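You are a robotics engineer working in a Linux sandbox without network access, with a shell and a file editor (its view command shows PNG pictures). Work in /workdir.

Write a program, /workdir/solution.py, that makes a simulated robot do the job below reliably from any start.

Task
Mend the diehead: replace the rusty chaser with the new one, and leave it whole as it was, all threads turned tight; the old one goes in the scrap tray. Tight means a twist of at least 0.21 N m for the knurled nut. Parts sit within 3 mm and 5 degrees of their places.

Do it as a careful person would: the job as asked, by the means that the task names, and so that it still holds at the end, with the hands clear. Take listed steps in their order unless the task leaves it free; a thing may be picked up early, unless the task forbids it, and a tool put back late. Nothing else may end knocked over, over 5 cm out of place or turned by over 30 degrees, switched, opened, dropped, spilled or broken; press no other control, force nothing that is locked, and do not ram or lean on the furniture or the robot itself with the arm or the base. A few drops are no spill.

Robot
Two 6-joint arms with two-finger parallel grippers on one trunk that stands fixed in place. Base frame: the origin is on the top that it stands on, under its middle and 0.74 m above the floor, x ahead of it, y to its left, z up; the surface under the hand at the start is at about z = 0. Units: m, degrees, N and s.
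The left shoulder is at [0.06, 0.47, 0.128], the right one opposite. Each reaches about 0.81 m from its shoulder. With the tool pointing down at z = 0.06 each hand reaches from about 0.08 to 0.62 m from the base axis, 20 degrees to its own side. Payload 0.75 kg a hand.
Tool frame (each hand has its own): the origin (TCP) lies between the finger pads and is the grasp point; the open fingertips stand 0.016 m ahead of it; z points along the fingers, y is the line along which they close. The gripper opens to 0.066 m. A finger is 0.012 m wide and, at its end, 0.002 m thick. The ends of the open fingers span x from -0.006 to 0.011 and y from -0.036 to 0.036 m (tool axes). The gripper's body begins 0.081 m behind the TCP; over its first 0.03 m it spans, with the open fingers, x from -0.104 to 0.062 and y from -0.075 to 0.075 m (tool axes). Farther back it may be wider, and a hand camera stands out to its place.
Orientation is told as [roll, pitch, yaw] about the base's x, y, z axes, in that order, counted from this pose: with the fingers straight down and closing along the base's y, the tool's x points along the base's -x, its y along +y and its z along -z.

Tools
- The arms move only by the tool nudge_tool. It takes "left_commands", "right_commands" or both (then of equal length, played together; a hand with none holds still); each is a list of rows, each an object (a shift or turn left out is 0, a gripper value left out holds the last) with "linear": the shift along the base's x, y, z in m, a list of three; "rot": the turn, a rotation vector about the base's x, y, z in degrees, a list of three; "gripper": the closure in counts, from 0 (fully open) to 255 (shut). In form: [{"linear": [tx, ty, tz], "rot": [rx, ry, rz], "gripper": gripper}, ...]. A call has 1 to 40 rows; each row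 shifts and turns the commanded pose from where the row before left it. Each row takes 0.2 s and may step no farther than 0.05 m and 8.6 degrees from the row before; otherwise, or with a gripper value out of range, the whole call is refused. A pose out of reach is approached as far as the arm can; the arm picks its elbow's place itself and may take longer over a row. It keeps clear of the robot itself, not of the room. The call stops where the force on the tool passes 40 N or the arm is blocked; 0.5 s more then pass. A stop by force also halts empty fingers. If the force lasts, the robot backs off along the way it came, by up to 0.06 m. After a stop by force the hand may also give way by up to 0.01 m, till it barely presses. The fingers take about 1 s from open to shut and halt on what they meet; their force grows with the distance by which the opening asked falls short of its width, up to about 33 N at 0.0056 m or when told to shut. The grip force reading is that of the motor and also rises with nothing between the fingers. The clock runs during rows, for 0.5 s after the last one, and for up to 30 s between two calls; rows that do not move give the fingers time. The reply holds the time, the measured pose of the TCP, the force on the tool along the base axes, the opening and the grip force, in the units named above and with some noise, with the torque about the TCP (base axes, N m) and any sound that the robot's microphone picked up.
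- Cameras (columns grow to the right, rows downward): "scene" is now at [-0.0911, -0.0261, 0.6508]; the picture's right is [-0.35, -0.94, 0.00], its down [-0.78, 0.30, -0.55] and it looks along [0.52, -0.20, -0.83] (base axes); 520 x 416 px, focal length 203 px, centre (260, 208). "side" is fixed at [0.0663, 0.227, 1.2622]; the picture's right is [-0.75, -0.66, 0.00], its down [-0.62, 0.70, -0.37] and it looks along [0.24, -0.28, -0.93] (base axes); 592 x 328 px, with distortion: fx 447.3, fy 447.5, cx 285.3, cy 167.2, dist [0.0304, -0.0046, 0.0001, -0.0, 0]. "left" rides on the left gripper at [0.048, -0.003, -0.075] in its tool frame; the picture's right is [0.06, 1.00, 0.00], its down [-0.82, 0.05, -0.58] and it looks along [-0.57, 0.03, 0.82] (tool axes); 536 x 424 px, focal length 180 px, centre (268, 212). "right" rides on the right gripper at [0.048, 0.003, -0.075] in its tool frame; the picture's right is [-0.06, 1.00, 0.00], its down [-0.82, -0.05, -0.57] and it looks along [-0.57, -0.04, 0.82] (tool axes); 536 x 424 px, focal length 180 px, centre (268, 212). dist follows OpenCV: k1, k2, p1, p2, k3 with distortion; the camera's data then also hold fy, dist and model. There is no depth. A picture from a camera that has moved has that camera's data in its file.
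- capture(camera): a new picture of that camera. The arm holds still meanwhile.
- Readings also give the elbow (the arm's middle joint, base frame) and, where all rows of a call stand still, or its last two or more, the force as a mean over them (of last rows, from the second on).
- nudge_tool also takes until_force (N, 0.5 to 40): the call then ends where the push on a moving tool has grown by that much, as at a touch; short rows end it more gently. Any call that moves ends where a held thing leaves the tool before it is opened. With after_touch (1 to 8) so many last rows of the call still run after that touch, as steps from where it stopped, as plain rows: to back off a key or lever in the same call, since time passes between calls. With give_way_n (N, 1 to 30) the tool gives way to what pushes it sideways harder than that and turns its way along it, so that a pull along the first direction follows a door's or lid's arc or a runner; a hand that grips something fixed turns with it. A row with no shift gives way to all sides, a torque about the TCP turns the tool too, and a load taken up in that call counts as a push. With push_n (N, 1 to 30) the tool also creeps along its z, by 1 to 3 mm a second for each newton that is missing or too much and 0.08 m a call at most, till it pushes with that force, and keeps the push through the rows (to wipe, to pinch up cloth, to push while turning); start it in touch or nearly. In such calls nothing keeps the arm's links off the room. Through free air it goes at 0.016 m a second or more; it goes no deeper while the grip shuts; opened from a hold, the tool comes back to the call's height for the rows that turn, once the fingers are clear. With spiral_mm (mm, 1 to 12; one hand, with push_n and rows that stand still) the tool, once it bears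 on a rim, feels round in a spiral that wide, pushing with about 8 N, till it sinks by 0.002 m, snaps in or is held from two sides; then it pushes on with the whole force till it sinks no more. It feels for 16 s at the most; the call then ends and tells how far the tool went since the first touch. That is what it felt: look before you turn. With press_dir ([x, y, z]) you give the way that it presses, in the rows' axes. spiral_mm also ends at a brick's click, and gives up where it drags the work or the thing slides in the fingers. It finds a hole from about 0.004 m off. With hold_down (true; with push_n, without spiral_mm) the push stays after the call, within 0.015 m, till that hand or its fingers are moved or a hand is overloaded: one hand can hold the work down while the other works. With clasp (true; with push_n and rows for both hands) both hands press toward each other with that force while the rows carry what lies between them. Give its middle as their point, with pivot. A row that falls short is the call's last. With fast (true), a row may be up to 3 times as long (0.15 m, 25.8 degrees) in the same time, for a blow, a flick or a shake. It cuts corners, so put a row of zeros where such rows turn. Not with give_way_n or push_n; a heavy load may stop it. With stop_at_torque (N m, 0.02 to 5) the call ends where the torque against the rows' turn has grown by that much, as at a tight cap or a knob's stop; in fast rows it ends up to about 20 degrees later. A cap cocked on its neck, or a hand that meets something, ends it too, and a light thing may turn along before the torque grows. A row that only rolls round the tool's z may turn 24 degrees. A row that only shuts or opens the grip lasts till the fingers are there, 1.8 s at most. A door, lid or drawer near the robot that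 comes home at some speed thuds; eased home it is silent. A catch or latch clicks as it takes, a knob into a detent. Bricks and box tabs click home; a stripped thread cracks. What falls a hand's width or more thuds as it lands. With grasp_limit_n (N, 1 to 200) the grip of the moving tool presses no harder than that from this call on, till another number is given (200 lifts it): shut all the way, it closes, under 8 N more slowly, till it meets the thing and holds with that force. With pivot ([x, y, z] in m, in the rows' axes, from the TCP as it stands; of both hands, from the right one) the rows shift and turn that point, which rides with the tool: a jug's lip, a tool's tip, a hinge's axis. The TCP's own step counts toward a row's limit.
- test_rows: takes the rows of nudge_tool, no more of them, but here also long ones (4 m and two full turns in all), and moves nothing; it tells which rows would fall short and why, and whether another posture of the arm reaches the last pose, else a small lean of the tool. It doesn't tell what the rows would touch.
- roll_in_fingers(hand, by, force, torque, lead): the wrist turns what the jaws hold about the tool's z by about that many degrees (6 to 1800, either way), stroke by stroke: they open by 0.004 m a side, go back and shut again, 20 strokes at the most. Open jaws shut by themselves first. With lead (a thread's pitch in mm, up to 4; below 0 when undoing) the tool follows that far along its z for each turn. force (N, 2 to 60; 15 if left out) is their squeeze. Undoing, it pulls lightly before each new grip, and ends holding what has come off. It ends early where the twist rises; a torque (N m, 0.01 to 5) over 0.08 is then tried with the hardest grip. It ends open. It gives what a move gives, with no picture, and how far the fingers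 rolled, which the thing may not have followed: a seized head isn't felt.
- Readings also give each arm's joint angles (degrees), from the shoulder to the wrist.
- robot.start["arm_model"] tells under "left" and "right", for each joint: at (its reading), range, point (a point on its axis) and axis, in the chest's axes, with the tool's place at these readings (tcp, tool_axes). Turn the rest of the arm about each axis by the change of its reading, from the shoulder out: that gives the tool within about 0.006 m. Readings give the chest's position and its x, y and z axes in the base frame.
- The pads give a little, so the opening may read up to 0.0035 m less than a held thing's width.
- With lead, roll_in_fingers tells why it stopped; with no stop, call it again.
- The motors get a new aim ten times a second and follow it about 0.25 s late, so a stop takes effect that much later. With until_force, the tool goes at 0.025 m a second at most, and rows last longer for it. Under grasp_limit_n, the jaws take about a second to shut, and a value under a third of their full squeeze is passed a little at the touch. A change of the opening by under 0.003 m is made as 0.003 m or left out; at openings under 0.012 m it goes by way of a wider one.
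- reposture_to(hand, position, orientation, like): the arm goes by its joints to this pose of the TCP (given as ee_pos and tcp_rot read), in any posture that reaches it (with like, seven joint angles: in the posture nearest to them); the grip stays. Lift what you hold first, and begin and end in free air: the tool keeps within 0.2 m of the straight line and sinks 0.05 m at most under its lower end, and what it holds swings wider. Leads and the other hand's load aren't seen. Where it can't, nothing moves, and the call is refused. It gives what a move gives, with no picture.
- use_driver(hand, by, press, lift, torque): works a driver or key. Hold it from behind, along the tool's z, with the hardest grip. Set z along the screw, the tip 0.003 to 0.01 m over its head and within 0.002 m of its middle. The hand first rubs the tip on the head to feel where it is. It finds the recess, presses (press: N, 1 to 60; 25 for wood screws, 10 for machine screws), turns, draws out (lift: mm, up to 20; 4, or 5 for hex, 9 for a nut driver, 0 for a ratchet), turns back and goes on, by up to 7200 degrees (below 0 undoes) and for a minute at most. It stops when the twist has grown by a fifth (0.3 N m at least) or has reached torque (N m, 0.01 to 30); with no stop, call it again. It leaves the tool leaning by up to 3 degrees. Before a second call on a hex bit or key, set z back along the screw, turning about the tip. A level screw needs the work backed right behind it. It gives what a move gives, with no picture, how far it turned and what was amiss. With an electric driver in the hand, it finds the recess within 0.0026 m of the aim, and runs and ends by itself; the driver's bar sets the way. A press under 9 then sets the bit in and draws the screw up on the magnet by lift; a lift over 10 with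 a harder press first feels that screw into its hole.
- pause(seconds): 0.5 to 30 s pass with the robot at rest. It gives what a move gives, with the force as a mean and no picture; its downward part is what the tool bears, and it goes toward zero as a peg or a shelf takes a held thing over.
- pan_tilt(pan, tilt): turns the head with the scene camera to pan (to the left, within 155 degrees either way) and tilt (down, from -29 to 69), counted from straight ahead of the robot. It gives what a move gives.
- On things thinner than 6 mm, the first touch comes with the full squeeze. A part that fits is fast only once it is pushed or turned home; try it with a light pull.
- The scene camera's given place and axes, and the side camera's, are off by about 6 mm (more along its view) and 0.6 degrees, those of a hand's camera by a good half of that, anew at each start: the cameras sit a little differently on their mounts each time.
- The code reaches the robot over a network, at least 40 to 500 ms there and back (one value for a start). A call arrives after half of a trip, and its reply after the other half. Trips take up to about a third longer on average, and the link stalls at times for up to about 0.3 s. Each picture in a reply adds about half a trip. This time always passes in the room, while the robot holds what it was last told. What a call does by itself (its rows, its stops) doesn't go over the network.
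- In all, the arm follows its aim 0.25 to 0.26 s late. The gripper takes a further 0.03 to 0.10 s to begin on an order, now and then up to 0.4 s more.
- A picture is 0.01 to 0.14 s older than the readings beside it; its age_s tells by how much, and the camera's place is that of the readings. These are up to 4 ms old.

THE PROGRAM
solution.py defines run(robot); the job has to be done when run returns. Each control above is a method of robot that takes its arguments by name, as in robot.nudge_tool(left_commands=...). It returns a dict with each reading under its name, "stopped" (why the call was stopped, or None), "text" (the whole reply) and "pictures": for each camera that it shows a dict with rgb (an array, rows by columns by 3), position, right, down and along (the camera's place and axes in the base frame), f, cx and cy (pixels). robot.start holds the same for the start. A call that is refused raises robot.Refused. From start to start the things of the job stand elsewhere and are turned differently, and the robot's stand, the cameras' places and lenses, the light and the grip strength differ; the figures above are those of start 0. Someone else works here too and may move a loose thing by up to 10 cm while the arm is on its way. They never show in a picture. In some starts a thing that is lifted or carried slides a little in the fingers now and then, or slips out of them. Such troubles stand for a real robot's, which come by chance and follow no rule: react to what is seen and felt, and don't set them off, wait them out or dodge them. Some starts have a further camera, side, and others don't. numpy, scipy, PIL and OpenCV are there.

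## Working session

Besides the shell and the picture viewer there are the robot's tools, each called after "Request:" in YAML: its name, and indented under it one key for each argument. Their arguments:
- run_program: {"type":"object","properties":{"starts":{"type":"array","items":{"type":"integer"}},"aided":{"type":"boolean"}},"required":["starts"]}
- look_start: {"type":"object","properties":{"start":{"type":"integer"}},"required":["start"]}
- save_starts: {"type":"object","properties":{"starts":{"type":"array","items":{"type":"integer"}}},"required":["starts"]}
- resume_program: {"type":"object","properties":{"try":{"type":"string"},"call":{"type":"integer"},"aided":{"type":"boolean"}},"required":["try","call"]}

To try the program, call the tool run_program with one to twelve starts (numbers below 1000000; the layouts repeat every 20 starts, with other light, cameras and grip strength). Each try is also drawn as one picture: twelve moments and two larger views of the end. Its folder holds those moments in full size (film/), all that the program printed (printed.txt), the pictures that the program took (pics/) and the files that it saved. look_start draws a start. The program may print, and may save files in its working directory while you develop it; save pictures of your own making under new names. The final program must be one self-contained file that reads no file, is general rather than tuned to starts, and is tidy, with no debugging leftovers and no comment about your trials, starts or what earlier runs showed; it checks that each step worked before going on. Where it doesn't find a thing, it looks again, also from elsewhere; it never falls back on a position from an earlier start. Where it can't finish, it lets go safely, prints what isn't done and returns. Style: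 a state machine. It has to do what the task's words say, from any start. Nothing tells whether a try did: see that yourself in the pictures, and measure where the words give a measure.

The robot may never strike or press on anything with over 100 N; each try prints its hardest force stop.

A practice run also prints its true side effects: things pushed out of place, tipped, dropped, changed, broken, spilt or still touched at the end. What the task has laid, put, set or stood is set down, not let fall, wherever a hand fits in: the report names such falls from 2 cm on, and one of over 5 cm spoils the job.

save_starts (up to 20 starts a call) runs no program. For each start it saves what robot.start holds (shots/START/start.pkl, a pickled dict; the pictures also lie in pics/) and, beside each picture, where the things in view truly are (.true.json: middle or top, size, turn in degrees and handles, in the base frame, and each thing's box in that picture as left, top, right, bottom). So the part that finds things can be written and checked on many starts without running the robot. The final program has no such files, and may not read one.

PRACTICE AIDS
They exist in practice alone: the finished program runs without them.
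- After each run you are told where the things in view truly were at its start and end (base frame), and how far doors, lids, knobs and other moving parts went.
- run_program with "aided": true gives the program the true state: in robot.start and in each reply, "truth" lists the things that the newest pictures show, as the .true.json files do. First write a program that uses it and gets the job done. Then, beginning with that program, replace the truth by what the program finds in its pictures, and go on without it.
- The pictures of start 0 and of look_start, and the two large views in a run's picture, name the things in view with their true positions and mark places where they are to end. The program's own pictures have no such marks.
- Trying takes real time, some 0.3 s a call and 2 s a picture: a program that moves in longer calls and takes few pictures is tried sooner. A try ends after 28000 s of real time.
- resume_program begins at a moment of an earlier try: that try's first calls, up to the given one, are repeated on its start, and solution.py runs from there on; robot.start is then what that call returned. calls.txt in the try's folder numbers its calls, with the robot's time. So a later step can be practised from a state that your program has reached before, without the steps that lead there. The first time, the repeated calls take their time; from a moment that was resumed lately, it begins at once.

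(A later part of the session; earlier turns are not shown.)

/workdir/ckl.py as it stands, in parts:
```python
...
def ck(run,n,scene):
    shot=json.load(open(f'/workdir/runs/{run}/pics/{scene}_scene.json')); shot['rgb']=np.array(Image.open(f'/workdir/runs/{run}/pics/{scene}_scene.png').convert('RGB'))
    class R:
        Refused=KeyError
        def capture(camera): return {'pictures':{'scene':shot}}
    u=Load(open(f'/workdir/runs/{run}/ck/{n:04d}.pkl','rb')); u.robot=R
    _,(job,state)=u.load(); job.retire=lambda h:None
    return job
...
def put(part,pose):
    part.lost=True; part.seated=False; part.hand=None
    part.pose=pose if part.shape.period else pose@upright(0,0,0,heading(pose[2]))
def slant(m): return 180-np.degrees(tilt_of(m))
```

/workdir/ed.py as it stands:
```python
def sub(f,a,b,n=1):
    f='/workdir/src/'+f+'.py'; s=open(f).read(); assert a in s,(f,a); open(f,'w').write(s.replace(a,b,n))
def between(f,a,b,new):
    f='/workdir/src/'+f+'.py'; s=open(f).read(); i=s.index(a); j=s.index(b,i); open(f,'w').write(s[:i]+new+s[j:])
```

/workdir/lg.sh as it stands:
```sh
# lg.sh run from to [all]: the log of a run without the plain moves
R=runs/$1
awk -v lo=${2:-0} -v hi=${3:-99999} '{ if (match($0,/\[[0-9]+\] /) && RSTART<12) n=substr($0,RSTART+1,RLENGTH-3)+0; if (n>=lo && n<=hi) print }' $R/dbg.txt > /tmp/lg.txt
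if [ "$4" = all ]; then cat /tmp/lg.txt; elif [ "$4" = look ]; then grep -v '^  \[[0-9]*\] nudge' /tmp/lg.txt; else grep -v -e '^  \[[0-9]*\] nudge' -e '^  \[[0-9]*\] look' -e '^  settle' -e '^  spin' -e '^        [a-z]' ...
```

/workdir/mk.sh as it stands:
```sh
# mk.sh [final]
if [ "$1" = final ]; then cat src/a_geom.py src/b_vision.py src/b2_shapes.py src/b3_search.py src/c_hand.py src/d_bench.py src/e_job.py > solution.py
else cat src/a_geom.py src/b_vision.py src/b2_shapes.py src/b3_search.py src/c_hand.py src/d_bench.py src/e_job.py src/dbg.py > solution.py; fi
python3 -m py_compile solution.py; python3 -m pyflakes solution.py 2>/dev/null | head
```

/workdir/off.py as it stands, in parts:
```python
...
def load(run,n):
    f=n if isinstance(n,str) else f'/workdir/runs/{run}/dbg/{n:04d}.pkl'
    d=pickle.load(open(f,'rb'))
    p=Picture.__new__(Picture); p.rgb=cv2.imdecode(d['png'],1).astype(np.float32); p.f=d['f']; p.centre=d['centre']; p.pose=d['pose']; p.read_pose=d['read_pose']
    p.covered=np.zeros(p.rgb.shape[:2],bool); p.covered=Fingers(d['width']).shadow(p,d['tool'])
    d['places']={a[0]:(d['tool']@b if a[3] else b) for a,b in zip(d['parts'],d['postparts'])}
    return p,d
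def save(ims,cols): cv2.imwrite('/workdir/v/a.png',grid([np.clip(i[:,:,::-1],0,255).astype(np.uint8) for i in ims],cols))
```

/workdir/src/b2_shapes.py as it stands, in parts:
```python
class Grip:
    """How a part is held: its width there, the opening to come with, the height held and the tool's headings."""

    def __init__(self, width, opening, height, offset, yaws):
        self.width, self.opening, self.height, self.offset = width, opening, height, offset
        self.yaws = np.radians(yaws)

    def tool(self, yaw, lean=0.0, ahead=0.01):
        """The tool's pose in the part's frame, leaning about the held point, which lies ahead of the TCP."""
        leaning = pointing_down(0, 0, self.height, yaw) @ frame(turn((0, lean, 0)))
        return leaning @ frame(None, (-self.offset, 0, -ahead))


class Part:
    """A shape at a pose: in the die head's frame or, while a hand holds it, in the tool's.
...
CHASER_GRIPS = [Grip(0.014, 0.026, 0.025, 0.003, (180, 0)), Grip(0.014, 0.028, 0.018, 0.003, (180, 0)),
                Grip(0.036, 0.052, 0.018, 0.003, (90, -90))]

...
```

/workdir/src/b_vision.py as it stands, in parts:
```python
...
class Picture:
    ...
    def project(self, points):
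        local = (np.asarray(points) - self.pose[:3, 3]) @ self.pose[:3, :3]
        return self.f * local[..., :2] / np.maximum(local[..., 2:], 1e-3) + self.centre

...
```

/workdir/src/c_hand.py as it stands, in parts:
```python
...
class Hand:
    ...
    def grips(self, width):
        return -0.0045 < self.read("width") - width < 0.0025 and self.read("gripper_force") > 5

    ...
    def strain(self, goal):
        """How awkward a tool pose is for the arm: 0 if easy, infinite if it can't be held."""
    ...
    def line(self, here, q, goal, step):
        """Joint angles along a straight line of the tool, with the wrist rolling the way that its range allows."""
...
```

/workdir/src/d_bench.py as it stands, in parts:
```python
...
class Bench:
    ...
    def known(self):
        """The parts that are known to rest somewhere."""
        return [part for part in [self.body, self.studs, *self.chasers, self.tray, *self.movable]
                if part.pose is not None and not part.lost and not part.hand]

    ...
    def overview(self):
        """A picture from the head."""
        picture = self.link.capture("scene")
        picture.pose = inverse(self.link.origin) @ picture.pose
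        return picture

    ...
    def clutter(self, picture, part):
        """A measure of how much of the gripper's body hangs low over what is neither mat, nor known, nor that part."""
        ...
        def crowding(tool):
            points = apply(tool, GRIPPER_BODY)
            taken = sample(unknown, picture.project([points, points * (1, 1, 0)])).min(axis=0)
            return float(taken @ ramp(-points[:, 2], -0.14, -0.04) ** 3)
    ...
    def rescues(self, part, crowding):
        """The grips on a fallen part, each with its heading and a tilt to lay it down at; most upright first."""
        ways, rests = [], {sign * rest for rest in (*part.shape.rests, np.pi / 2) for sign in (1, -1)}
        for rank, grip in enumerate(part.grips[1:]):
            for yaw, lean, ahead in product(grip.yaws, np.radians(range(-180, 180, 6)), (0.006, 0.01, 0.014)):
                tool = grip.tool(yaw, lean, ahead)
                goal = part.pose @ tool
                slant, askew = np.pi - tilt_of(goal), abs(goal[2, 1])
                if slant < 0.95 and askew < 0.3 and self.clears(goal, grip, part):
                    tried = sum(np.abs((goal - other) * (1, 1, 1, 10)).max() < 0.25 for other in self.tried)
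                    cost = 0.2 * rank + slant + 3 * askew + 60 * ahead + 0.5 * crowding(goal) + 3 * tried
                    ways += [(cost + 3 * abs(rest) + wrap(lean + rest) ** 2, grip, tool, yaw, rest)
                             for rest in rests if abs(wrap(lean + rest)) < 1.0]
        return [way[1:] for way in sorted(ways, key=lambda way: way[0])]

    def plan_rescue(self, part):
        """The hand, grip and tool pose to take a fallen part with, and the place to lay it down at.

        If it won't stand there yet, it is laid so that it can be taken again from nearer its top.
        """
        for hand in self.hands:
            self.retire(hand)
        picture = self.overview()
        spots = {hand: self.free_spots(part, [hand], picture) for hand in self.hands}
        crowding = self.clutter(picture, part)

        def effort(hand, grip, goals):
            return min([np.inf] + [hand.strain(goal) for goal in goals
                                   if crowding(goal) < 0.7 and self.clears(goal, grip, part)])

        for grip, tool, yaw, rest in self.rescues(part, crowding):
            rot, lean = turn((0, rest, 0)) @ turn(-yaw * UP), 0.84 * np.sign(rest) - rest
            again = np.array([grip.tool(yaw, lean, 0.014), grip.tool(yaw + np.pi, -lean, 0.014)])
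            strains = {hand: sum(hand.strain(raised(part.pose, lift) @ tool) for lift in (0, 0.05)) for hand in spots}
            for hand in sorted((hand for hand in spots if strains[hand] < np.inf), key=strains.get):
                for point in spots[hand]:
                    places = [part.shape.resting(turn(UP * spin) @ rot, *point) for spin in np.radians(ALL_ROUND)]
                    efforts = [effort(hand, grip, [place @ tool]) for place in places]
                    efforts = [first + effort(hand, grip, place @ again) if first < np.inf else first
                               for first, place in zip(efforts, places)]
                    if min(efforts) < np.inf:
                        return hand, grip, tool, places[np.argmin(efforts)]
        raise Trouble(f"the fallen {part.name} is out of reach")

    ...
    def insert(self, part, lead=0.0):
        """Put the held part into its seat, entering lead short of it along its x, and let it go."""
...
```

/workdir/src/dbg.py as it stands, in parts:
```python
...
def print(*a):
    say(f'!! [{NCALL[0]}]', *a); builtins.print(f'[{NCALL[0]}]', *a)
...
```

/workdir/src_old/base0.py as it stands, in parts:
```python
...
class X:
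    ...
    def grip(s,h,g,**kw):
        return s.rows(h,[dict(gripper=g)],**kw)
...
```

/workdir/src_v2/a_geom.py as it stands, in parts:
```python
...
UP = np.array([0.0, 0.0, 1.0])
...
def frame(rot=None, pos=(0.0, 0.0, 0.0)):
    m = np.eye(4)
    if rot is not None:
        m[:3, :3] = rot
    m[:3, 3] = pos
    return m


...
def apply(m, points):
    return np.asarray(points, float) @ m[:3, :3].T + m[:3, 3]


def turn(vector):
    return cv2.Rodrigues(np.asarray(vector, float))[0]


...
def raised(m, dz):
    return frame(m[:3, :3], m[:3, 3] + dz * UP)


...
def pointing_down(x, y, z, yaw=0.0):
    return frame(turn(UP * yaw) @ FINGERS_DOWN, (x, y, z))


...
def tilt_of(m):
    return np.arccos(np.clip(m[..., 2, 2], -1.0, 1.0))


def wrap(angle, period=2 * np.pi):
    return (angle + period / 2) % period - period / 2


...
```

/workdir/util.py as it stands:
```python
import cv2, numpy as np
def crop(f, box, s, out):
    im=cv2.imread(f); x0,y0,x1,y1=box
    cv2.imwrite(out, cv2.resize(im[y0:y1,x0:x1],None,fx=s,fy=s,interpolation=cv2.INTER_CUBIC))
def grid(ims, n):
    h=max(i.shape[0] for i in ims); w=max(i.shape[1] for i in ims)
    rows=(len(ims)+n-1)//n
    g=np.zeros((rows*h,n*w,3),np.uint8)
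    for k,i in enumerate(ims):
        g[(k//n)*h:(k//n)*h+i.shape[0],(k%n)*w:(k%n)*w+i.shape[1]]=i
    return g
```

```bash
cd /workdir && W=220 sh lg.sh 036_start6 370 470; ls runs/036_start6/ck | head -40; ls runs/036_start6/pics | grep scene | grep png | head -30
```

```text
  * [378] survey red cpu 3.4 n=1 [-332.  130.   11.] t1 s1.52 f0.87 o1.0;
  * [380] sight cover True 132/132 | err [-1. -1. -0.] Tyaw 136.0 Ttilt 0
  * [382] sight cover True 125/132 | err [-2. -1. -0.] Tyaw 136.0 Ttilt 0
  * [382] confirm cover True [-332.7  131.1]
  * [382] examine True cover mid [-333.  131.   10.] tilt 0 z [0. 0. 1.] x [0.69 0.72 0.  ] seated False | err [-2. -1. -0.] Tyaw 136.0 Ttilt 0
  * [382] seek cover mid [-333.  131.   10.] tilt 0 z [0. 0. 1.] x [0.69 0.72 0.  ] seated False | err [-2. -1. -0.] Tyaw 136.0 Ttilt 0
  * [382] locate cover
CK 382 remove_cover t=921.8 cpu=272
CK 382 find_rusty_chaser t=921.8 cpu=272
CK 384 scrap_rusty_chaser t=926.7 cpu=272
  * [388] sight rusty chaser True 86/86 | err [-0.  0.  0.] Tyaw 135.0 Ttilt 0
  * [391] sight rusty chaser True 86/86 | err [-0.  0.  0.] Tyaw 135.0 Ttilt 0
  * [399] hold rusty chaser right [ 2.9  0.  35. ] [-0.1  0. ] w=0.0132 g=33.0 q=[ 67.  52.  38.  -1.  91. 112.]
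  STOP [403] stopped in row 4 (right hand): the held thing left the tool; the commanded pose is now the measured one [-0.6, -1.8, -1.5] [0.09, -0.02, 0.02]
!! [403] scrap_rusty_chaser: the right hand was stopped: stopped in row 4 (right hand): the held thing left the tool; the commanded pose is now the measured one
CK 405 lost rusty chaser
!! [405] LOST rusty chaser last [-51. -56.] [([-24.0, 24.0, 71.0], 135.0, 0)]
  * [416] survey rust cpu 111.8 n=5 [-22.  32.  61.] t125 s0.61 f0.46 o0.6; [-21.  33.  59.] t121 s0.61 f0.46 o0.6; [-21.  34.  60.] t122 s0.62 f0.46 o0.6; [-21.  33.  60.] t129 s0.63 f0.48 o0.6; [-22.  31.  63.] t94 s0.
  * [427] survey rust cpu 53.2 n=3 [-22.  34.  60.] t121 s1.04 f0.65 o0.8; [-22.  33.  60.] t126 s1.02 f0.66 o0.8; [-23.  32.  57.] t91 s1.08 f0.66 o0.8;
  * [427] examine True rusty chaser mid [-23.  32.  57.] tilt 91 z [-0.29  0.96 -0.02] x [-0.93 -0.28  0.24] seated False | err [-3. -0.  4.] Tyaw -162.0 Ttilt 90
  * [427] seek rusty chaser mid [-23.  32.  57.] tilt 91 z [-0.29  0.96 -0.02] x [-0.93 -0.28  0.24] seated False | err [-3. -0.  4.] Tyaw -162.0 Ttilt 90
!! [429] scrap_rusty_chaser: the fallen rusty chaser is out of reach
CK 429 lost rusty chaser
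!! [429] LOST rusty chaser last [-18.  18.] [([-20.0, 33.0, 53.0], -162.0, 90)]
  * [431] sits rusty chaser False
  * [441] survey rust cpu 89.8 n=4 [-22.  33.  60.] t127 s1.08 f0.68 o0.8; [-20.  34.  61.] t133 s1.07 f0.68 o0.8; [-20.  33.  55.] t87 s1.11 f0.73 o0.8; [-21. 227.  15.] t180 s-0.09 f-0.19 o0.0; [  3. 157.  40.] t46 s-0
  * [451] survey rust cpu 52.6 n=3 [-21.  34.  55.] t84 s1.06 f0.66 o0.8; [-22.  34.  59.] t118 s1.03 f0.64 o0.8; [-21.  33.  54.] t91 s1.09 f0.69 o0.8;
  * [451] examine True rusty chaser mid [-21.  33.  54.] tilt 91 z [-0.28  0.96 -0.03] x [-0.96 -0.28 -0.05] seated False | err [-1. -0.  1.] Tyaw -162.0 Ttilt 90
  * [451] seek rusty chaser mid [-21.  33.  54.] tilt 91 z [-0.28  0.96 -0.03] x [-0.96 -0.28 -0.05] seated False | err [-1. -0.  1.] Tyaw -162.0 Ttilt 90
!! [453] scrap_rusty_chaser: the fallen rusty chaser is out of reach
CK 453 lost rusty chaser
!! [453] LOST rusty chaser last [-17.  18.] [([-20.0, 33.0, 53.0], -162.0, 90)]
  * [455] sits rusty chaser False
  * [465] survey rust cpu 95.2 n=4 [-22.  33.  61.] t129 s1.07 f0.67 o0.8; [-21.  33.  61.] t132 s1.07 f0.68 o0.8; [-21.  33.  60.] t120 s1.08 f0.67 o0.6; [-11. 224.  15.] t179 s-0.10 f-0.19 o0.0; [ 21. 195.  15.] t180 s
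0000.pkl
0005.pkl
0056.pkl
0080.pkl
0278.pkl
0300.pkl
0382.pkl
0384.pkl
0405.pkl
0429.pkl
0453.pkl
0477.pkl
0501.pkl
0525.pkl
0549.pkl
0573.pkl
0597.pkl
000_scene.png
005_scene.png
006_scene.png
089_scene.png
194_scene.png
308_scene.png
366_scene.png
477_scene.png
502_scene.png
527_scene.png
552_scene.png
577_scene.png
602_scene.png
627_scene.png
652_scene.png
677_scene.png
```

```bash
cd /workdir && cat crop.py off.py; ls runs/036_start6/pics | grep png | awk -F_ '$1>440 && $1<478' | tr '\n' ' '; ls runs/036_start6/dbg | awk -F. '$1>415 && $1<430' | tr '\n' ' '; grep -h "LOST\|left the\|stopped" runs/03[3-6]*/dbg.txt | grep '!!' | cut -c1-200 | head -70
```

```text
from off import *
def crops(run,ns,name='new chaser',r=45,s=4,extra=None):
    ims=[]
    for n in ns:
        p,d=load(run,n); pl=d['places'][name]; sh=SH[name]
        c=p.project((pl@sh.middle)[:3,3]).astype(int)
        pad=cv2.copyMakeBorder(p.rgb,r,r,r,r,0); im=pad[c[1]:c[1]+2*r,c[0]:c[0]+2*r]
        im=cv2.resize(im,None,fx=s,fy=s,interpolation=cv2.INTER_CUBIC)
        for pose,col in [(pl,(255,0,255))]+([(extra,(255,255,0))] if extra is not None else []):
            for u in p.project(apply(pose,sh.edges(apply(inverse(pose),p.pose[:3,3]))[0]))[::2]:
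                cv2.circle(im,tuple(np.round((u-c+r+.5)*s-.5).astype(int)),1,col,-1)
        cv2.putText(im,str(n),(3,15),0,.5,(255,255,0)); ims.append(im)
    return ims
if __name__=='__main__':
    save(crops(sys.argv[1],eval(sys.argv[2]+','),*sys.argv[3:4]),3)
import pickle,glob,sys
from util import grid
exec(''.join(open(f'/workdir/src/{n}.py').read() for n in('a_geom','b_vision','b2_shapes','b3_search','c_hand','d_bench','e_job')))
np.set_printoptions(precision=2,suppress=True,linewidth=200)
SH={'die head':BODY,'cover':COVER,'pipe guide':GUIDE,'left nut':NUT,'right nut':NUT,'rusty chaser':RUSTY_CHASER,'new chaser':CHASER,'scrap tray':TRAY}
def load(run,n):
    f=n if isinstance(n,str) else f'/workdir/runs/{run}/dbg/{n:04d}.pkl'
    d=pickle.load(open(f,'rb'))
    p=Picture.__new__(Picture); p.rgb=cv2.imdecode(d['png'],1).astype(np.float32); p.f=d['f']; p.centre=d['centre']; p.pose=d['pose']; p.read_pose=d['read_pose']
    p.covered=np.zeros(p.rgb.shape[:2],bool); p.covered=Fingers(d['width']).shadow(p,d['tool'])
    d['places']={a[0]:(d['tool']@b if a[3] else b) for a,b in zip(d['parts'],d['postparts'])}
    return p,d
def save(ims,cols): cv2.imwrite('/workdir/v/a.png',grid([np.clip(i[:,:,::-1],0,255).astype(np.uint8) for i in ims],cols))
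447_right.png 454_right.png 456_right.png 458_right.png 460_right.png 462_right.png 466_left.png 468_left.png 470_left.png 472_left.png 474_left.png 477_scene.png 0416.jpg 0416.pkl 0419.jpg 0419.pkl 0421.jpg 0421.pkl 0423.jpg 0423.pkl 0425.jpg 0425.pkl 0427.jpg 0427.pkl !! [259] remove_nuts: the right hand was stopped: stopped in row 7 (right hand): the held thing left the tool; the commanded pose is now the measured one
!! [261] LOST right nut last [-119. -174.] [([-216.0, -101.0, 20.0], 30.0, 0), ([0.0, -44.0, 109.0], 29.0, 0)]
!! [338] remove_nuts: the right hand was stopped: stopped in row 5 (right hand): the held thing left the tool; the commanded pose is now the measured one
!! [340] LOST right nut last [-181. -207.] [([-216.0, -101.0, 20.0], 30.0, 0), ([-162.0, -206.0, 34.0], 13.0, 76)]
!! [493] LOST cover last [-276. -192.] [([-340.0, -135.0, 11.0], -94.0, 0)]
!! [396] fit_cover: the left hand was stopped: stopped in row 3 (left hand): the held thing left the tool; the commanded pose is now the measured one
!! [398] LOST cover last [-279.  234.] [([-279.0, 235.0, 37.0], -91.0, 0)]
!! [615] LOST pipe guide last [-212.  134.] [([-221.0, 210.0, 14.0], -88.0, 0)]
!! [329] LOST new chaser last [ 62. 187.] [([124.0, 12.0, 15.0], -18.0, 0)]
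!! [424] LOST cover last [-274. -150.] [([-354.0, -141.0, 11.0], -88.0, 0)]
!! [310] fit_new_chaser: the left hand was stopped: stopped in row 3 (left hand): the held thing left the tool; the commanded pose is now the measured one
!! [312] LOST new chaser last [ -4. 126.] [([-4.0, 125.0, 42.0], 115.0, 0)]
!! [386] fit_cover: the left hand was stopped: stopped in row 3 (left hand): the held thing left the tool; the commanded pose is now the measured one
!! [388] LOST cover last [-301.  182.] [([-301.0, 182.0, 37.0], -91.0, 0)]
!! [243] remove_nuts: the left hand was stopped: stopped in row 7 (left hand): the held thing left the tool; the commanded pose is now the measured one
!! [245] LOST right nut last [-147.   55.] [([-124.0, 108.0, 20.0], -11.0, 0), ([2.0, -48.0, 109.0], 35.0, 1)]
!! [359] LOST new chaser last [-200.  252.] [([-200.0, 252.0, 15.0], 28.0, 0)]
!! [82] remove_guide: the left hand was stopped: stopped in row 6 (left hand): the held thing left the tool; the commanded pose is now the measured one
!! [84] LOST pipe guide last [-208.  128.] [([-1.0, 1.0, 104.0], -90.0, 1)]
!! [207] LOST pipe guide last [-208.  128.] [([-170.0, 199.0, 14.0], 33.0, 180)]
!! [285] LOST pipe guide last [-243.  135.] [([-248.0, 124.0, 23.0], 68.0, 75)]
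!! [319] LOST pipe guide last [-257.  133.] [([-253.0, 121.0, 23.0], 84.0, 75)]
!! [705] fit_new_chaser: the left hand was stopped: stopped in row 8 (left hand): the held thing left the tool; the commanded pose is now the measured one
!! [707] LOST new chaser last [113.  79.] [([113.0, 77.0, 15.0], -10.0, 0)]
!! [761] fit_new_chaser: the new chaser has left the fingers
!! [763] LOST new chaser last [106.  62.] [([-10.0, 117.0, 7.0], 135.0, 90)]
!! [373] fit_nuts: the left nut has left the fingers
!! [375] LOST left nut last [-23. 122.] [([-148.0, 141.0, 20.0], 151.0, 180), ([-110.0, -187.0, 20.0], -9.0, 0)]
!! [298] remove_cover: the cover has left the fingers
!! [300] LOST cover last [11. 19.] [([10.0, 18.0, 82.0], -91.0, 11)]
!! [403] scrap_rusty_chaser: the right hand was stopped: stopped in row 4 (right hand): the held thing left the tool; the commanded pose is now the measured one
!! [405] LOST rusty chaser last [-51. -56.] [([-24.0, 24.0, 71.0], 135.0, 0)]
!! [429] LOST rusty chaser last [-18.  18.] [([-20.0, 33.0, 53.0], -162.0, 90)]
!! [453] LOST rusty chaser last [-17.  18.] [([-20.0, 33.0, 53.0], -162.0, 90)]
!! [477] LOST rusty chaser last [-16.  19.] [([-20.0, 33.0, 53.0], -162.0, 90)]
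!! [501] LOST rusty chaser last [-17.  22.] [([-20.0, 33.0, 53.0], -162.0, 90)]
!! [525] LOST rusty chaser last [-17.  19.] [([-20.0, 33.0, 53.0], -162.0, 90)]
!! [549] LOST rusty chaser last [-15.  20.] [([-20.0, 33.0, 53.0], -162.0, 90)]
!! [573] LOST rusty chaser last [-19.  22.] [([-20.0, 33.0, 53.0], -162.0, 90)]
!! [597] LOST rusty chaser last [-16.  18.] [([-20.0, 33.0, 53.0], -162.0, 90)]
!! [72] remove_guide: the pipe guide has left the fingers
!! [74] LOST pipe guide last [ 8. -1.] [([-3.0, 1.0, 89.0], -98.0, 27)]
!! [371] scrap_rusty_chaser: the rusty chaser has left the fingers
!! [373] LOST rusty chaser last [-23.  26.] [([1.0, 6.0, 28.0], 154.0, 90)]
!! [501] LOST rusty chaser last [-23.  26.] [([1.0, 6.0, 28.0], 154.0, 90)]
!! [526] LOST rusty chaser last [16.  2.] [([1.0, 6.0, 28.0], 154.0, 90)]
!! [652] LOST rusty chaser last [16.  2.] [([1.0, 6.0, 28.0], 154.0, 90)]
!! [779] LOST rusty chaser last [16.  2.] [([1.0, 6.0, 28.0], 154.0, 90)]
!! [802] LOST rusty chaser last [20.  2.] [([1.0, 6.0, 28.0], 154.0, 90)]
!! [824] LOST rusty chaser last [16. -2.] [([1.0, 6.0, 28.0], 154.0, 90)]
!! [846] LOST rusty chaser last [16. -3.] [([1.0, 6.0, 28.0], 154.0, 90)]
!! [960] LOST rusty chaser last [16. -3.] [([1.0, 6.0, 28.0], 154.0, 90)]
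```

```bash
cd /workdir && cat > t27.py <<'E'
from off import *
def cr(run,ns,pt,r=60,s=3):
    ims=[]
    for n in ns:
        p,d=load(run,n); c=p.project(np.array(pt)).astype(int)
        pad=cv2.copyMakeBorder(p.rgb,r,r,r,r,0); im=pad[c[1]:c[1]+2*r,c[0]:c[0]+2*r]
        ims.append(cv2.resize(im,None,fx=s,fy=s,interpolation=cv2.INTER_CUBIC))
    return ims
if __name__=='__main__':
    save(cr('036_start6',[419,421,423,425,427],(-.02,.033,.053)),3)
E
python3 t27.py; W=200 sh lg.sh 036_start6 398 405 all
```

```text
  [398] nudge 1  t=949.0 r [0.2867, 0.0549, 0.0672] [-0.1, -0.9, -45.2] F[-0.3, -1.0, -1.0] M[-0.04, -0.01, -0.02] w=0.0257 g=0.1
  [399] nudge 1  t=950.1 r [0.2869, 0.0549, 0.0672] [-0.1, -0.9, -45.2] F[0.6, 0.5, 1.2] M[-0.06, 0.0, -0.01] w=0.0132 g=33.0
  * [399] hold rusty chaser right [ 2.9  0.  35. ] [-0.1  0. ] w=0.0132 g=33.0 q=[ 67.  52.  38.  -1.  91. 112.]
  [400] nudge 8  t=952.4 r [0.2871, 0.0547, 0.0934] [-0.2, -1.0, -45.3] F[-3.3, -8.4, -2.2] M[0.1, -0.03, -0.01] w=0.0132 g=32.9
  [401] look r [-22.  22.  92.] d [ 0.2 -0.1  0. ] [ 0. -0.  0.] diehe:60/65
  [402] nudge 3  t=954.1 r [0.2889, 0.0433, 0.1202] [-0.6, -1.1, -45.2] F[4.0, 8.0, 0.4] M[-0.06, -0.02, -0.02] w=0.0132 g=32.8
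  [403] nudge 10  t=956.1 r [0.2608, -0.0246, 0.1237] [-0.1, -1.0, -33.8] F[-0.6, -1.8, -1.5] M[0.09, -0.02, 0.02] w=0.0 g=25.7
  STOP [403] stopped in row 4 (right hand): the held thing left the tool; the commanded pose is now the measured one [-0.6, -1.8, -1.5] [0.09, -0.02, 0.02]
!! [403] scrap_rusty_chaser: the right hand was stopped: stopped in row 4 (right hand): the held thing left the tool; the commanded pose is now the measured one
  [404] nudge 1  t=957.0 r [0.2608, -0.0247, 0.1237] [-0.1, -1.0, -33.8] F[-1.2, -3.0, -0.9] M[0.11, -0.02, -0.01] w=0.0 g=26.0
  [405] nudge 1  t=958.3 r [0.2608, -0.0247, 0.1237] [-0.1, -1.0, -33.8] F[-0.3, 0.9, -0.3] M[-0.12, 0.02, 0.01] w=0.0261 g=0.0
CK 405 lost rusty chaser
!! [405] LOST rusty chaser last [-51. -56.] [([-24.0, 24.0, 71.0], 135.0, 0)]
```

View /workdir/v/a.png

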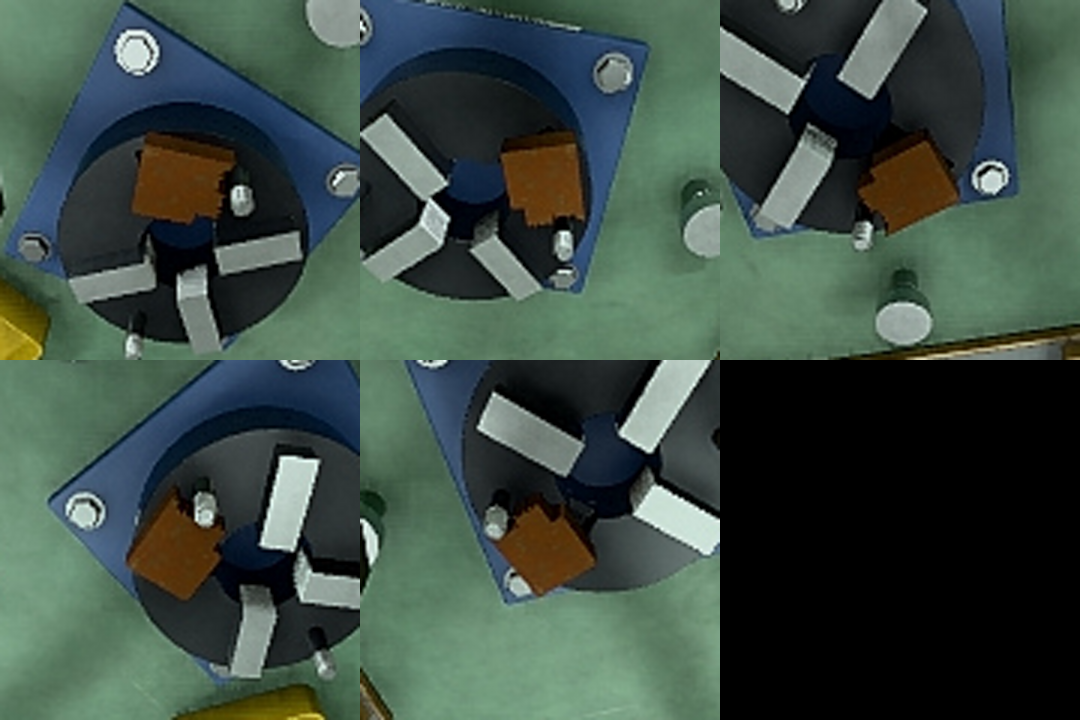

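```bash
cd /workdir && rm -rf src_v3 && cp -r src src_v3 && cat > /tmp/e.py <<'E'
import sys; sys.path.insert(0,'/workdir')
from ed import *
sub('src/b2_shapes.py','''    """How a part is held: its width there, the opening to come with, the height held and the tool's headings."""

    def __init__(self, width, opening, height, offset, yaws):
        self.width, self.opening, self.height, self.offset = width, opening, height, offset
        self.yaws = np.radians(yaws)

    def tool(self, yaw, lean=0.0, ahead=0.01):
        """The tool's pose in the part's frame, leaning about the held point, which lies ahead of the TCP."""
        leaning = pointing_down(0, 0, self.height, yaw) @ frame(turn((0, lean, 0)))
''','''    """How a part is held: its width there, the opening to come with, the height held and the tool's headings.

    The headings are about the part's z, or about its y if the grip is tipped a quarter turn.
    """

    def __init__(self, width, opening, height, offset, yaws, tipped=0.0):
        self.width, self.opening, self.offset, self.yaws = width, opening, offset, np.radians(yaws)
        self.held = frame(turn((tipped, 0, 0)), height * UP)

    def tool(self, yaw, lean=0.0, ahead=0.01):
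        """The tool's pose in the part's frame, leaning about the held point, which lies ahead of the TCP."""
        leaning = self.held @ pointing_down(0, 0, 0, yaw) @ frame(turn((0, lean, 0)))
''')
sub('src/b2_shapes.py','''Grip(0.036, 0.052, 0.018, 0.003, (90, -90))]''','''Grip(0.036, 0.052, 0.018, 0.003, (90, -90)), Grip(0.03, 0.046, 0.015, 0.003, (180, 0), np.pi / 2)]''')
sub('src/d_bench.py','''                    ways += [(cost + 3 * abs(rest) + wrap(lean + rest) ** 2, grip, tool, yaw, rest)
''','''                    cost += 3 * tilt_of(grip.held)
                    ways += [(cost + 3 * abs(rest) + wrap(lean + rest) ** 2, grip, tool, yaw, rest)
''')
sub('src/d_bench.py','''turn((0, rest, 0)) @ turn(-yaw * UP), 0.84''','''turn((0, rest, 0)) @ turn(-yaw * UP) @ grip.held[:3, :3].T, 0.84''')
E
python3 /tmp/e.py; grep -n "grip\.height\|grips\[.\]\.height" src/*.py; cat > t28.py <<'E'
from ckl import *
job=ck('036_start6',429,'477'); job.tried=[]
part=job.rusty
print(part.pose, part.middle)
t=time.time()
for k in range(3):
    h,g,tool,pose=job.plan_rescue(part)
    print(h.side,part.grips.index(g),'slant',slant(part.pose@tool),(part.pose@tool)[:3,3]*1000,(part.pose@tool)[:3,1],'-> tilt',np.degrees(tilt_of(pose)),slant(pose@tool),pose[:3,3]*1000,time.time()-t)
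    put(part,pose)
    if part.stands: break
E
python3 t28.py
```

```text
[[-0.93  0.23 -0.29 -0.02]
 [-0.28  0.09  0.96  0.02]
 [ 0.24  0.97 -0.02  0.06]
 [ 0.    0.    0.    1.  ]] [-0.02  0.03  0.06]Traceback (most recent call last):
  File "/tmp/e.py", line 3, in <module>
    sub('src/b2_shapes.py','''    """How a part is held: its width there, the opening to come with, the height held and the tool's headings."""
    ~~~^^^^^^^^^^^^^^^^^^^^^^^^^^^^^^^^^^^^^^^^^^^^^^^^^^^^^^^^^^^^^^^^^^^^^^^^^^^^^^^^^^^^^^^^^^^^^^^^^^^^^^^^^^^^^^^^^^^^^^^^^^^^^^^^^^^^^^^^
    
    
    ...<18 lines>...
            leaning = self.held @ pointing_down(0, 0, 0, yaw) @ frame(turn((0, lean, 0)))
            ^^^^^^^^^^^^^^^^^^^^^^^^^^^^^^^^^^^^^^^^^^^^^^^^^^^^^^^^^^^^^^^^^^^^^^^^^^^^^
    ''')
    ^^^^
  File "/workdir/ed.py", line 2, in sub
    f='/workdir/src/'+f+'.py'; s=open(f).read(); assert a in s,(f,a); open(f,'w').write(s.replace(a,b,n))
                                 ~~~~^^^
FileNotFoundError: [Errno 2] No such file or directory: '/workdir/src/src/b2_shapes.py.py'
Traceback (most recent call last):
  File "/workdir/t28.py", line 7, in <module>
    h,g,tool,pose=job.plan_rescue(part)
                  ~~~~~~~~~~~~~~~^^^^^^
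  File "<string>", line 1369, in plan_rescue
ckl.Trouble: the fallen rusty chaser is out of reach
```

```bash
cd /workdir && cat > /tmp/e.py <<'E'
import sys; sys.path.insert(0,'/workdir')
from ed import *
sub('b2_shapes','''    """How a part is held: its width there, the opening to come with, the height held and the tool's headings."""

    def __init__(self, width, opening, height, offset, yaws):
        self.width, self.opening, self.height, self.offset = width, opening, height, offset
        self.yaws = np.radians(yaws)

    def tool(self, yaw, lean=0.0, ahead=0.01):
        """The tool's pose in the part's frame, leaning about the held point, which lies ahead of the TCP."""
        leaning = pointing_down(0, 0, self.height, yaw) @ frame(turn((0, lean, 0)))
        return leaning @ frame(None, (-self.offset, 0, -ahead))
''','''    """How a part is held: its width there, the opening to come with, the height held and the tool's headings.

    The headings are about the part's z, or about its y if the grip is tipped a quarter turn.
    """

    def __init__(self, width, opening, height, offset, yaws, tipped=0.0):
        self.width, self.opening, self.offset, self.yaws = width, opening, offset, np.radians(yaws)
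        self.held = frame(turn((tipped, 0, 0)), height * UP)

    def tool(self, yaw, lean=0.0, ahead=0.01):
        """The tool's pose in the part's frame, leaning about the held point, which lies ahead of the TCP."""
        leaning = self.held @ pointing_down(0, 0, 0, yaw) @ frame(turn((0, lean, 0)))
        return leaning @ frame(None, (-self.offset, 0, -ahead))

    def laid(self, yaw, rest):
        """The part's rotation when the fingers close along y and have swung it by rest about that line."""
        return turn((0, rest, 0)) @ turn(-yaw * UP) @ self.held[:3, :3].T
''')
sub('b2_shapes','''Grip(0.036, 0.052, 0.018, 0.003, (90, -90))]''','''Grip(0.036, 0.052, 0.018, 0.003, (90, -90)), Grip(0.03, 0.046, 0.015, 0.003, (180, 0), np.pi / 2)]''')
sub('d_bench','''ways += [(cost + 3 * abs(rest) + wrap''','''ways += [(cost + 3 * tilt_of(grip.laid(yaw, rest)) + wrap''')
sub('d_bench','''turn((0, rest, 0)) @ turn(-yaw * UP), 0.84''','''grip.laid(yaw, rest), 0.84''')
E
python3 /tmp/e.py; grep -n "grip\.height\|grips\[.\]\.height" src/*.py; python3 t28.py
```

```text
[[-0.93  0.23 -0.29 -0.02]
 [-0.28  0.09  0.96  0.02]
 [ 0.24  0.97 -0.02  0.06]
 [ 0.    0.    0.    1.  ]] [-0.02  0.03  0.06]
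left 3 slant 8.085144634782239 [-24.16  32.2   67.7 ] [ 0.29 -0.96  0.02] -> tilt 90.00000000000001 6.0 [-190.4   206.11    7.  ] 12.366963148117065
left 3 slant 6.0 [-201.39  217.09   16.63] [ 0.5  -0.87  0.  ] -> tilt 90.00000000000001 6.0 [-190.4   206.11    7.  ] 13.813360691070557
left 3 slant 6.0 [-201.39  217.09   16.63] [ 0.5  -0.87  0.  ] -> tilt 90.00000000000001 6.0 [-190.4   206.11    7.  ] 14.986413478851318
```

```bash
cd /workdir && cat > t29.py <<'E'
from ckl import *
job=ck('036_start6',429,'477'); job.tried=[]
part=job.rusty
h,g,tool,pose=job.plan_rescue(part); put(part,pose)
print([(p.name,(p.middle*1000).round()) for p in job.known()])
print(apply(job.link.origin,part.middle))
pic=job.overview(); cr=job.clutter(pic,part)
for g,tool,yaw,rest in job.rescues(part,cr)[:14]:
    print(part.grips.index(g),'slant %.0f rest %.0f'%(slant(part.pose@tool),np.degrees(rest)),cr(part.pose@tool),[h.strain(raised(part.pose,l)@tool) for h in job.hands for l in (0,.05)])
E
python3 t29.py
```

```text
[('die head', array([ 0.,  0., 23.])), ('studs and bolts', array([ 0.,  0., 37.])), ('chaser', array([24., 24., 45.])), ('chaser', array([-24., -24.,  45.])), ('chaser', array([ 24., -24.,  45.])), ('scrap tray', array([ -93., -154.,   15.])), ('cover', array([-333.,  131.,   10.])), ('pipe guide', array([-207.,  131.,   14.])), ('left nut', array([ -2., 120.,  20.])), ('right nut', array([  62., -209.,   20.])), ('new chaser', array([  37., -133.,   15.]))]
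[0.1  0.25 0.01]
2 slant 36 rest 0 5.515848448365875 [0.5, 0.2291955019727335, inf, inf]
3 slant 6 rest 180 0.5247347726309356 [0.0, 0.0, inf, inf]
3 slant 6 rest -180 0.5247347726309356 [0.0, 0.0, inf, inf]
3 slant 12 rest 180 0.07727848400623095 [0.0, 0.0, inf, inf]
3 slant 12 rest -180 0.07727848400623095 [0.0, 0.0, inf, inf]
3 slant 6 rest 180 0.38640423478750907 [0.0, 0.0, inf, inf]
3 slant 6 rest -180 0.38640423478750907 [0.0, 0.0, inf, inf]
2 slant 18 rest -90 0.39992091263143076 [0.007678147338997826, 0.0, inf, inf]
2 slant 12 rest -90 0.7614009294670014 [0.0, 0.0, inf, inf]
3 slant 18 rest 180 0.10144750327593947 [0.037571123987117844, 0.019081643445005347, inf, inf]
3 slant 18 rest -180 0.10144750327593947 [0.037571123987117844, 0.019081643445005347, inf, inf]
3 slant 0 rest 180 1.4263843261718765 [0.0, 0.0, inf, inf]
3 slant 0 rest -180 1.4263843261718765 [0.0, 0.0, inf, inf]
3 slant 18 rest 180 0.2348625882009854 [0.04097583623689693, 0.020122329592362348, inf, inf]
```

```bash
cd /workdir && cat > /tmp/e.py <<'E'
import sys; sys.path.insert(0,'/workdir')
from ed import *
sub('d_bench','''                    cost = 0.2 * rank + slant + 3 * askew + 60 * ahead + 0.5 * crowding(goal) + 3 * tried
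''','''                    cost = 0.2 * rank + slant + 3 * (askew + tried + grip.tipped) + 60 * ahead + 0.5 * crowding(goal)
''')
sub('b2_shapes','''        self.held = frame(''','''        self.tipped, self.held = tipped, frame(''')
E
python3 /tmp/e.py; sed -i 's/range(3)/range(5)/' t28.py; python3 t28.py; sed -i 's/429/453/' t28.py; python3 t28.py
```

```text
[[-0.93  0.23 -0.29 -0.02]
 [-0.28  0.09  0.96  0.02]
 [ 0.24  0.97 -0.02  0.06]
 [ 0.    0.    0.    1.  ]] [-0.02  0.03  0.06]
left 3 slant 8.085144634782239 [-24.16  32.2   67.7 ] [ 0.29 -0.96  0.02] -> tilt 90.00000000000001 6.0 [-190.4   206.11    7.  ] 14.569294691085815
left 2 slant 18.0 [-200.14  222.97   21.24] [ 0.87  0.5  -0.  ] -> tilt 90.0 18.0 [-86.4  152.09   7.  ] 16.437390327453613
left 2 slant 48.0 [-99.6  129.23  18.6 ] [-0.87  0.5   0.  ] -> tilt 0.0 41.99999999999997 [-225.9  215.1    0. ] 17.948970079421997
[[-0.96 -0.05 -0.28 -0.02]
 [-0.28  0.01  0.96  0.02]
 [-0.05  1.   -0.03  0.05]
 [ 0.    0.    0.    1.  ]] [-0.02  0.03  0.05]
left 3 slant 3.1234643265494526 [-24.35  31.96  63.9 ] [ 0.28 -0.96  0.03] -> tilt 90.00000000000001 0.0 [-225.9  200.1    7. ] 6.590435981750488
left 2 slant 0.0 [-225.9  215.1   17. ] [ 1. -0. -0.] -> tilt 90.0 0.0 [-242.9  231.1    7. ] 8.312070608139038
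left 2 slant 54.0 [-270.46  231.1    17.66] [0. 1. 0.] -> tilt 0.0 36.0 [-105.9  115.1    0. ] 9.719238042831421
```

```bash
cd /workdir && mv stress.txt stress_036.txt && echo /workdir/runs/036_start6/ck/0429.pkl > resume.txt && sh mk.sh && sed -n 427,431p runs/036_start6/calls.txt | cut -c1-150
```

```text
427 1035.5 s capture
428 1074.1 s nudge_tool
429 1074.3 s capture
430 1078.9 s nudge_tool
431 1079.1 s capture
```

Request:
resume_program:
  try: "036_start6"
  call: 429
  aided: true

```text
start 6: the program ran to its end; ended at 2765 s after 614 calls; force stops 0; side effects: none; picture: runs/037_start6/film.png
truly, at the start (base frame, m): chaser middle [0.331, 0.009, 0.045], turned -45.0 degrees; chaser middle [0.331, 0.057, 0.045], turned 45.0 degrees; new chaser middle [0.344, -0.1, 0.015], turned -173.0 degrees; chaser middle [0.283, 0.009, 0.045], turned -135.0 degrees; die head cover middle [0.307, 0.033, 0.07], turned -90.0 degrees; pipe guide middle [0.307, 0.033, 0.077], turned -90.0 degrees; knurled nut middle [0.307, 0.078, 0.086], turned -90.0 degrees; knurled nut middle [0.307, -0.012, 0.086], turned -90.0 degrees; scrap tray top [0.214, -0.12, 0.004], turned -107.0 degrees; stop rod middle [0.374, 0.25, 0.059], turned -90.0 degrees; scrap tray middle [0.214, -0.12, 0.015], turned -107.0 degrees; red banded die middle [0.294, -0.26, 0.007], turned -90.0 degrees; green banded die middle [0.369, -0.26, 0.009], turned -90.0 degrees; blue ringed tap middle [0.287, -0.344, 0.064], turned -90.0 degrees; taper shank middle [0.287, 0.29, 0.047], turned -90.0 degrees; planet pin middle [0.2, 0.235, 0.036], turned -90.0 degrees
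truly, at the end (base frame, m): chaser middle [0.331, 0.009, 0.045], turned -45.0 degrees; chaser middle [0.331, 0.057, 0.045], turned 45.0 degrees; new chaser middle [0.283, 0.057, 0.045], turned 135.0 degrees; die head cover middle [0.307, 0.033, 0.07], turned 90.0 degrees; pipe guide middle [0.307, 0.032, 0.077], turned -90.0 degrees; knurled nut middle [0.307, 0.078, 0.086], turned -150.0 degrees; knurled nut middle [0.307, -0.012, 0.086], turned 105.0 degrees; rusty chaser middle [0.212, -0.094, 0.019], turned 163.0 degrees; scrap tray top [0.214, -0.12, 0.004], turned -107.0 degrees; blue ringed tap middle [0.287, -0.344, 0.064], turned -90.0 degrees; red ringed tap middle [0.222, -0.344, 0.054], turned -90.0 degrees; planet pin middle [0.2, 0.329, 0.036], turned -90.0 degrees; taper shank middle [0.287, 0.29, 0.047], turned -90.0 degrees; yellow ringed tap middle [0.352, -0.344, 0.049], turned -90.0 degrees; rod buffer middle [0.2, 0.382, 0.023], turned -90.0 degrees; planet pin middle [0.2, 0.282, 0.036], turned -90.0 degrees
[429] LOST rusty chaser last [-18.  18.] []
[453] scrap_rusty_chaser: the fallen rusty chaser is out of reach
[453] LOST rusty chaser last [-17.  22.] [([-20.0, 33.0, 53.0], -162.0, 90)]
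[477] scrap_rusty_chaser: the fallen rusty chaser is out of reach
[477] LOST rusty chaser last [-17.  22.] [([-20.0, 33.0, 53.0], -162.0, 90)]
[501] scrap_rusty_chaser: the fallen rusty chaser is out of reach
[501] LOST rusty chaser last [-18.  22.] [([-20.0, 33.0, 53.0], -162.0, 90)]
[525] scrap_rusty_chaser: the fallen rusty chaser is out of reach
[525] LOST rusty chaser last [-18.  21.] [([-20.0, 33.0, 53.0], -162.0, 90)]
[1043] Done: the new chaser is in, the die head is whole and the rusty chaser is in the scrap tray.
[1043] END None t=2765 cpu=1017
```

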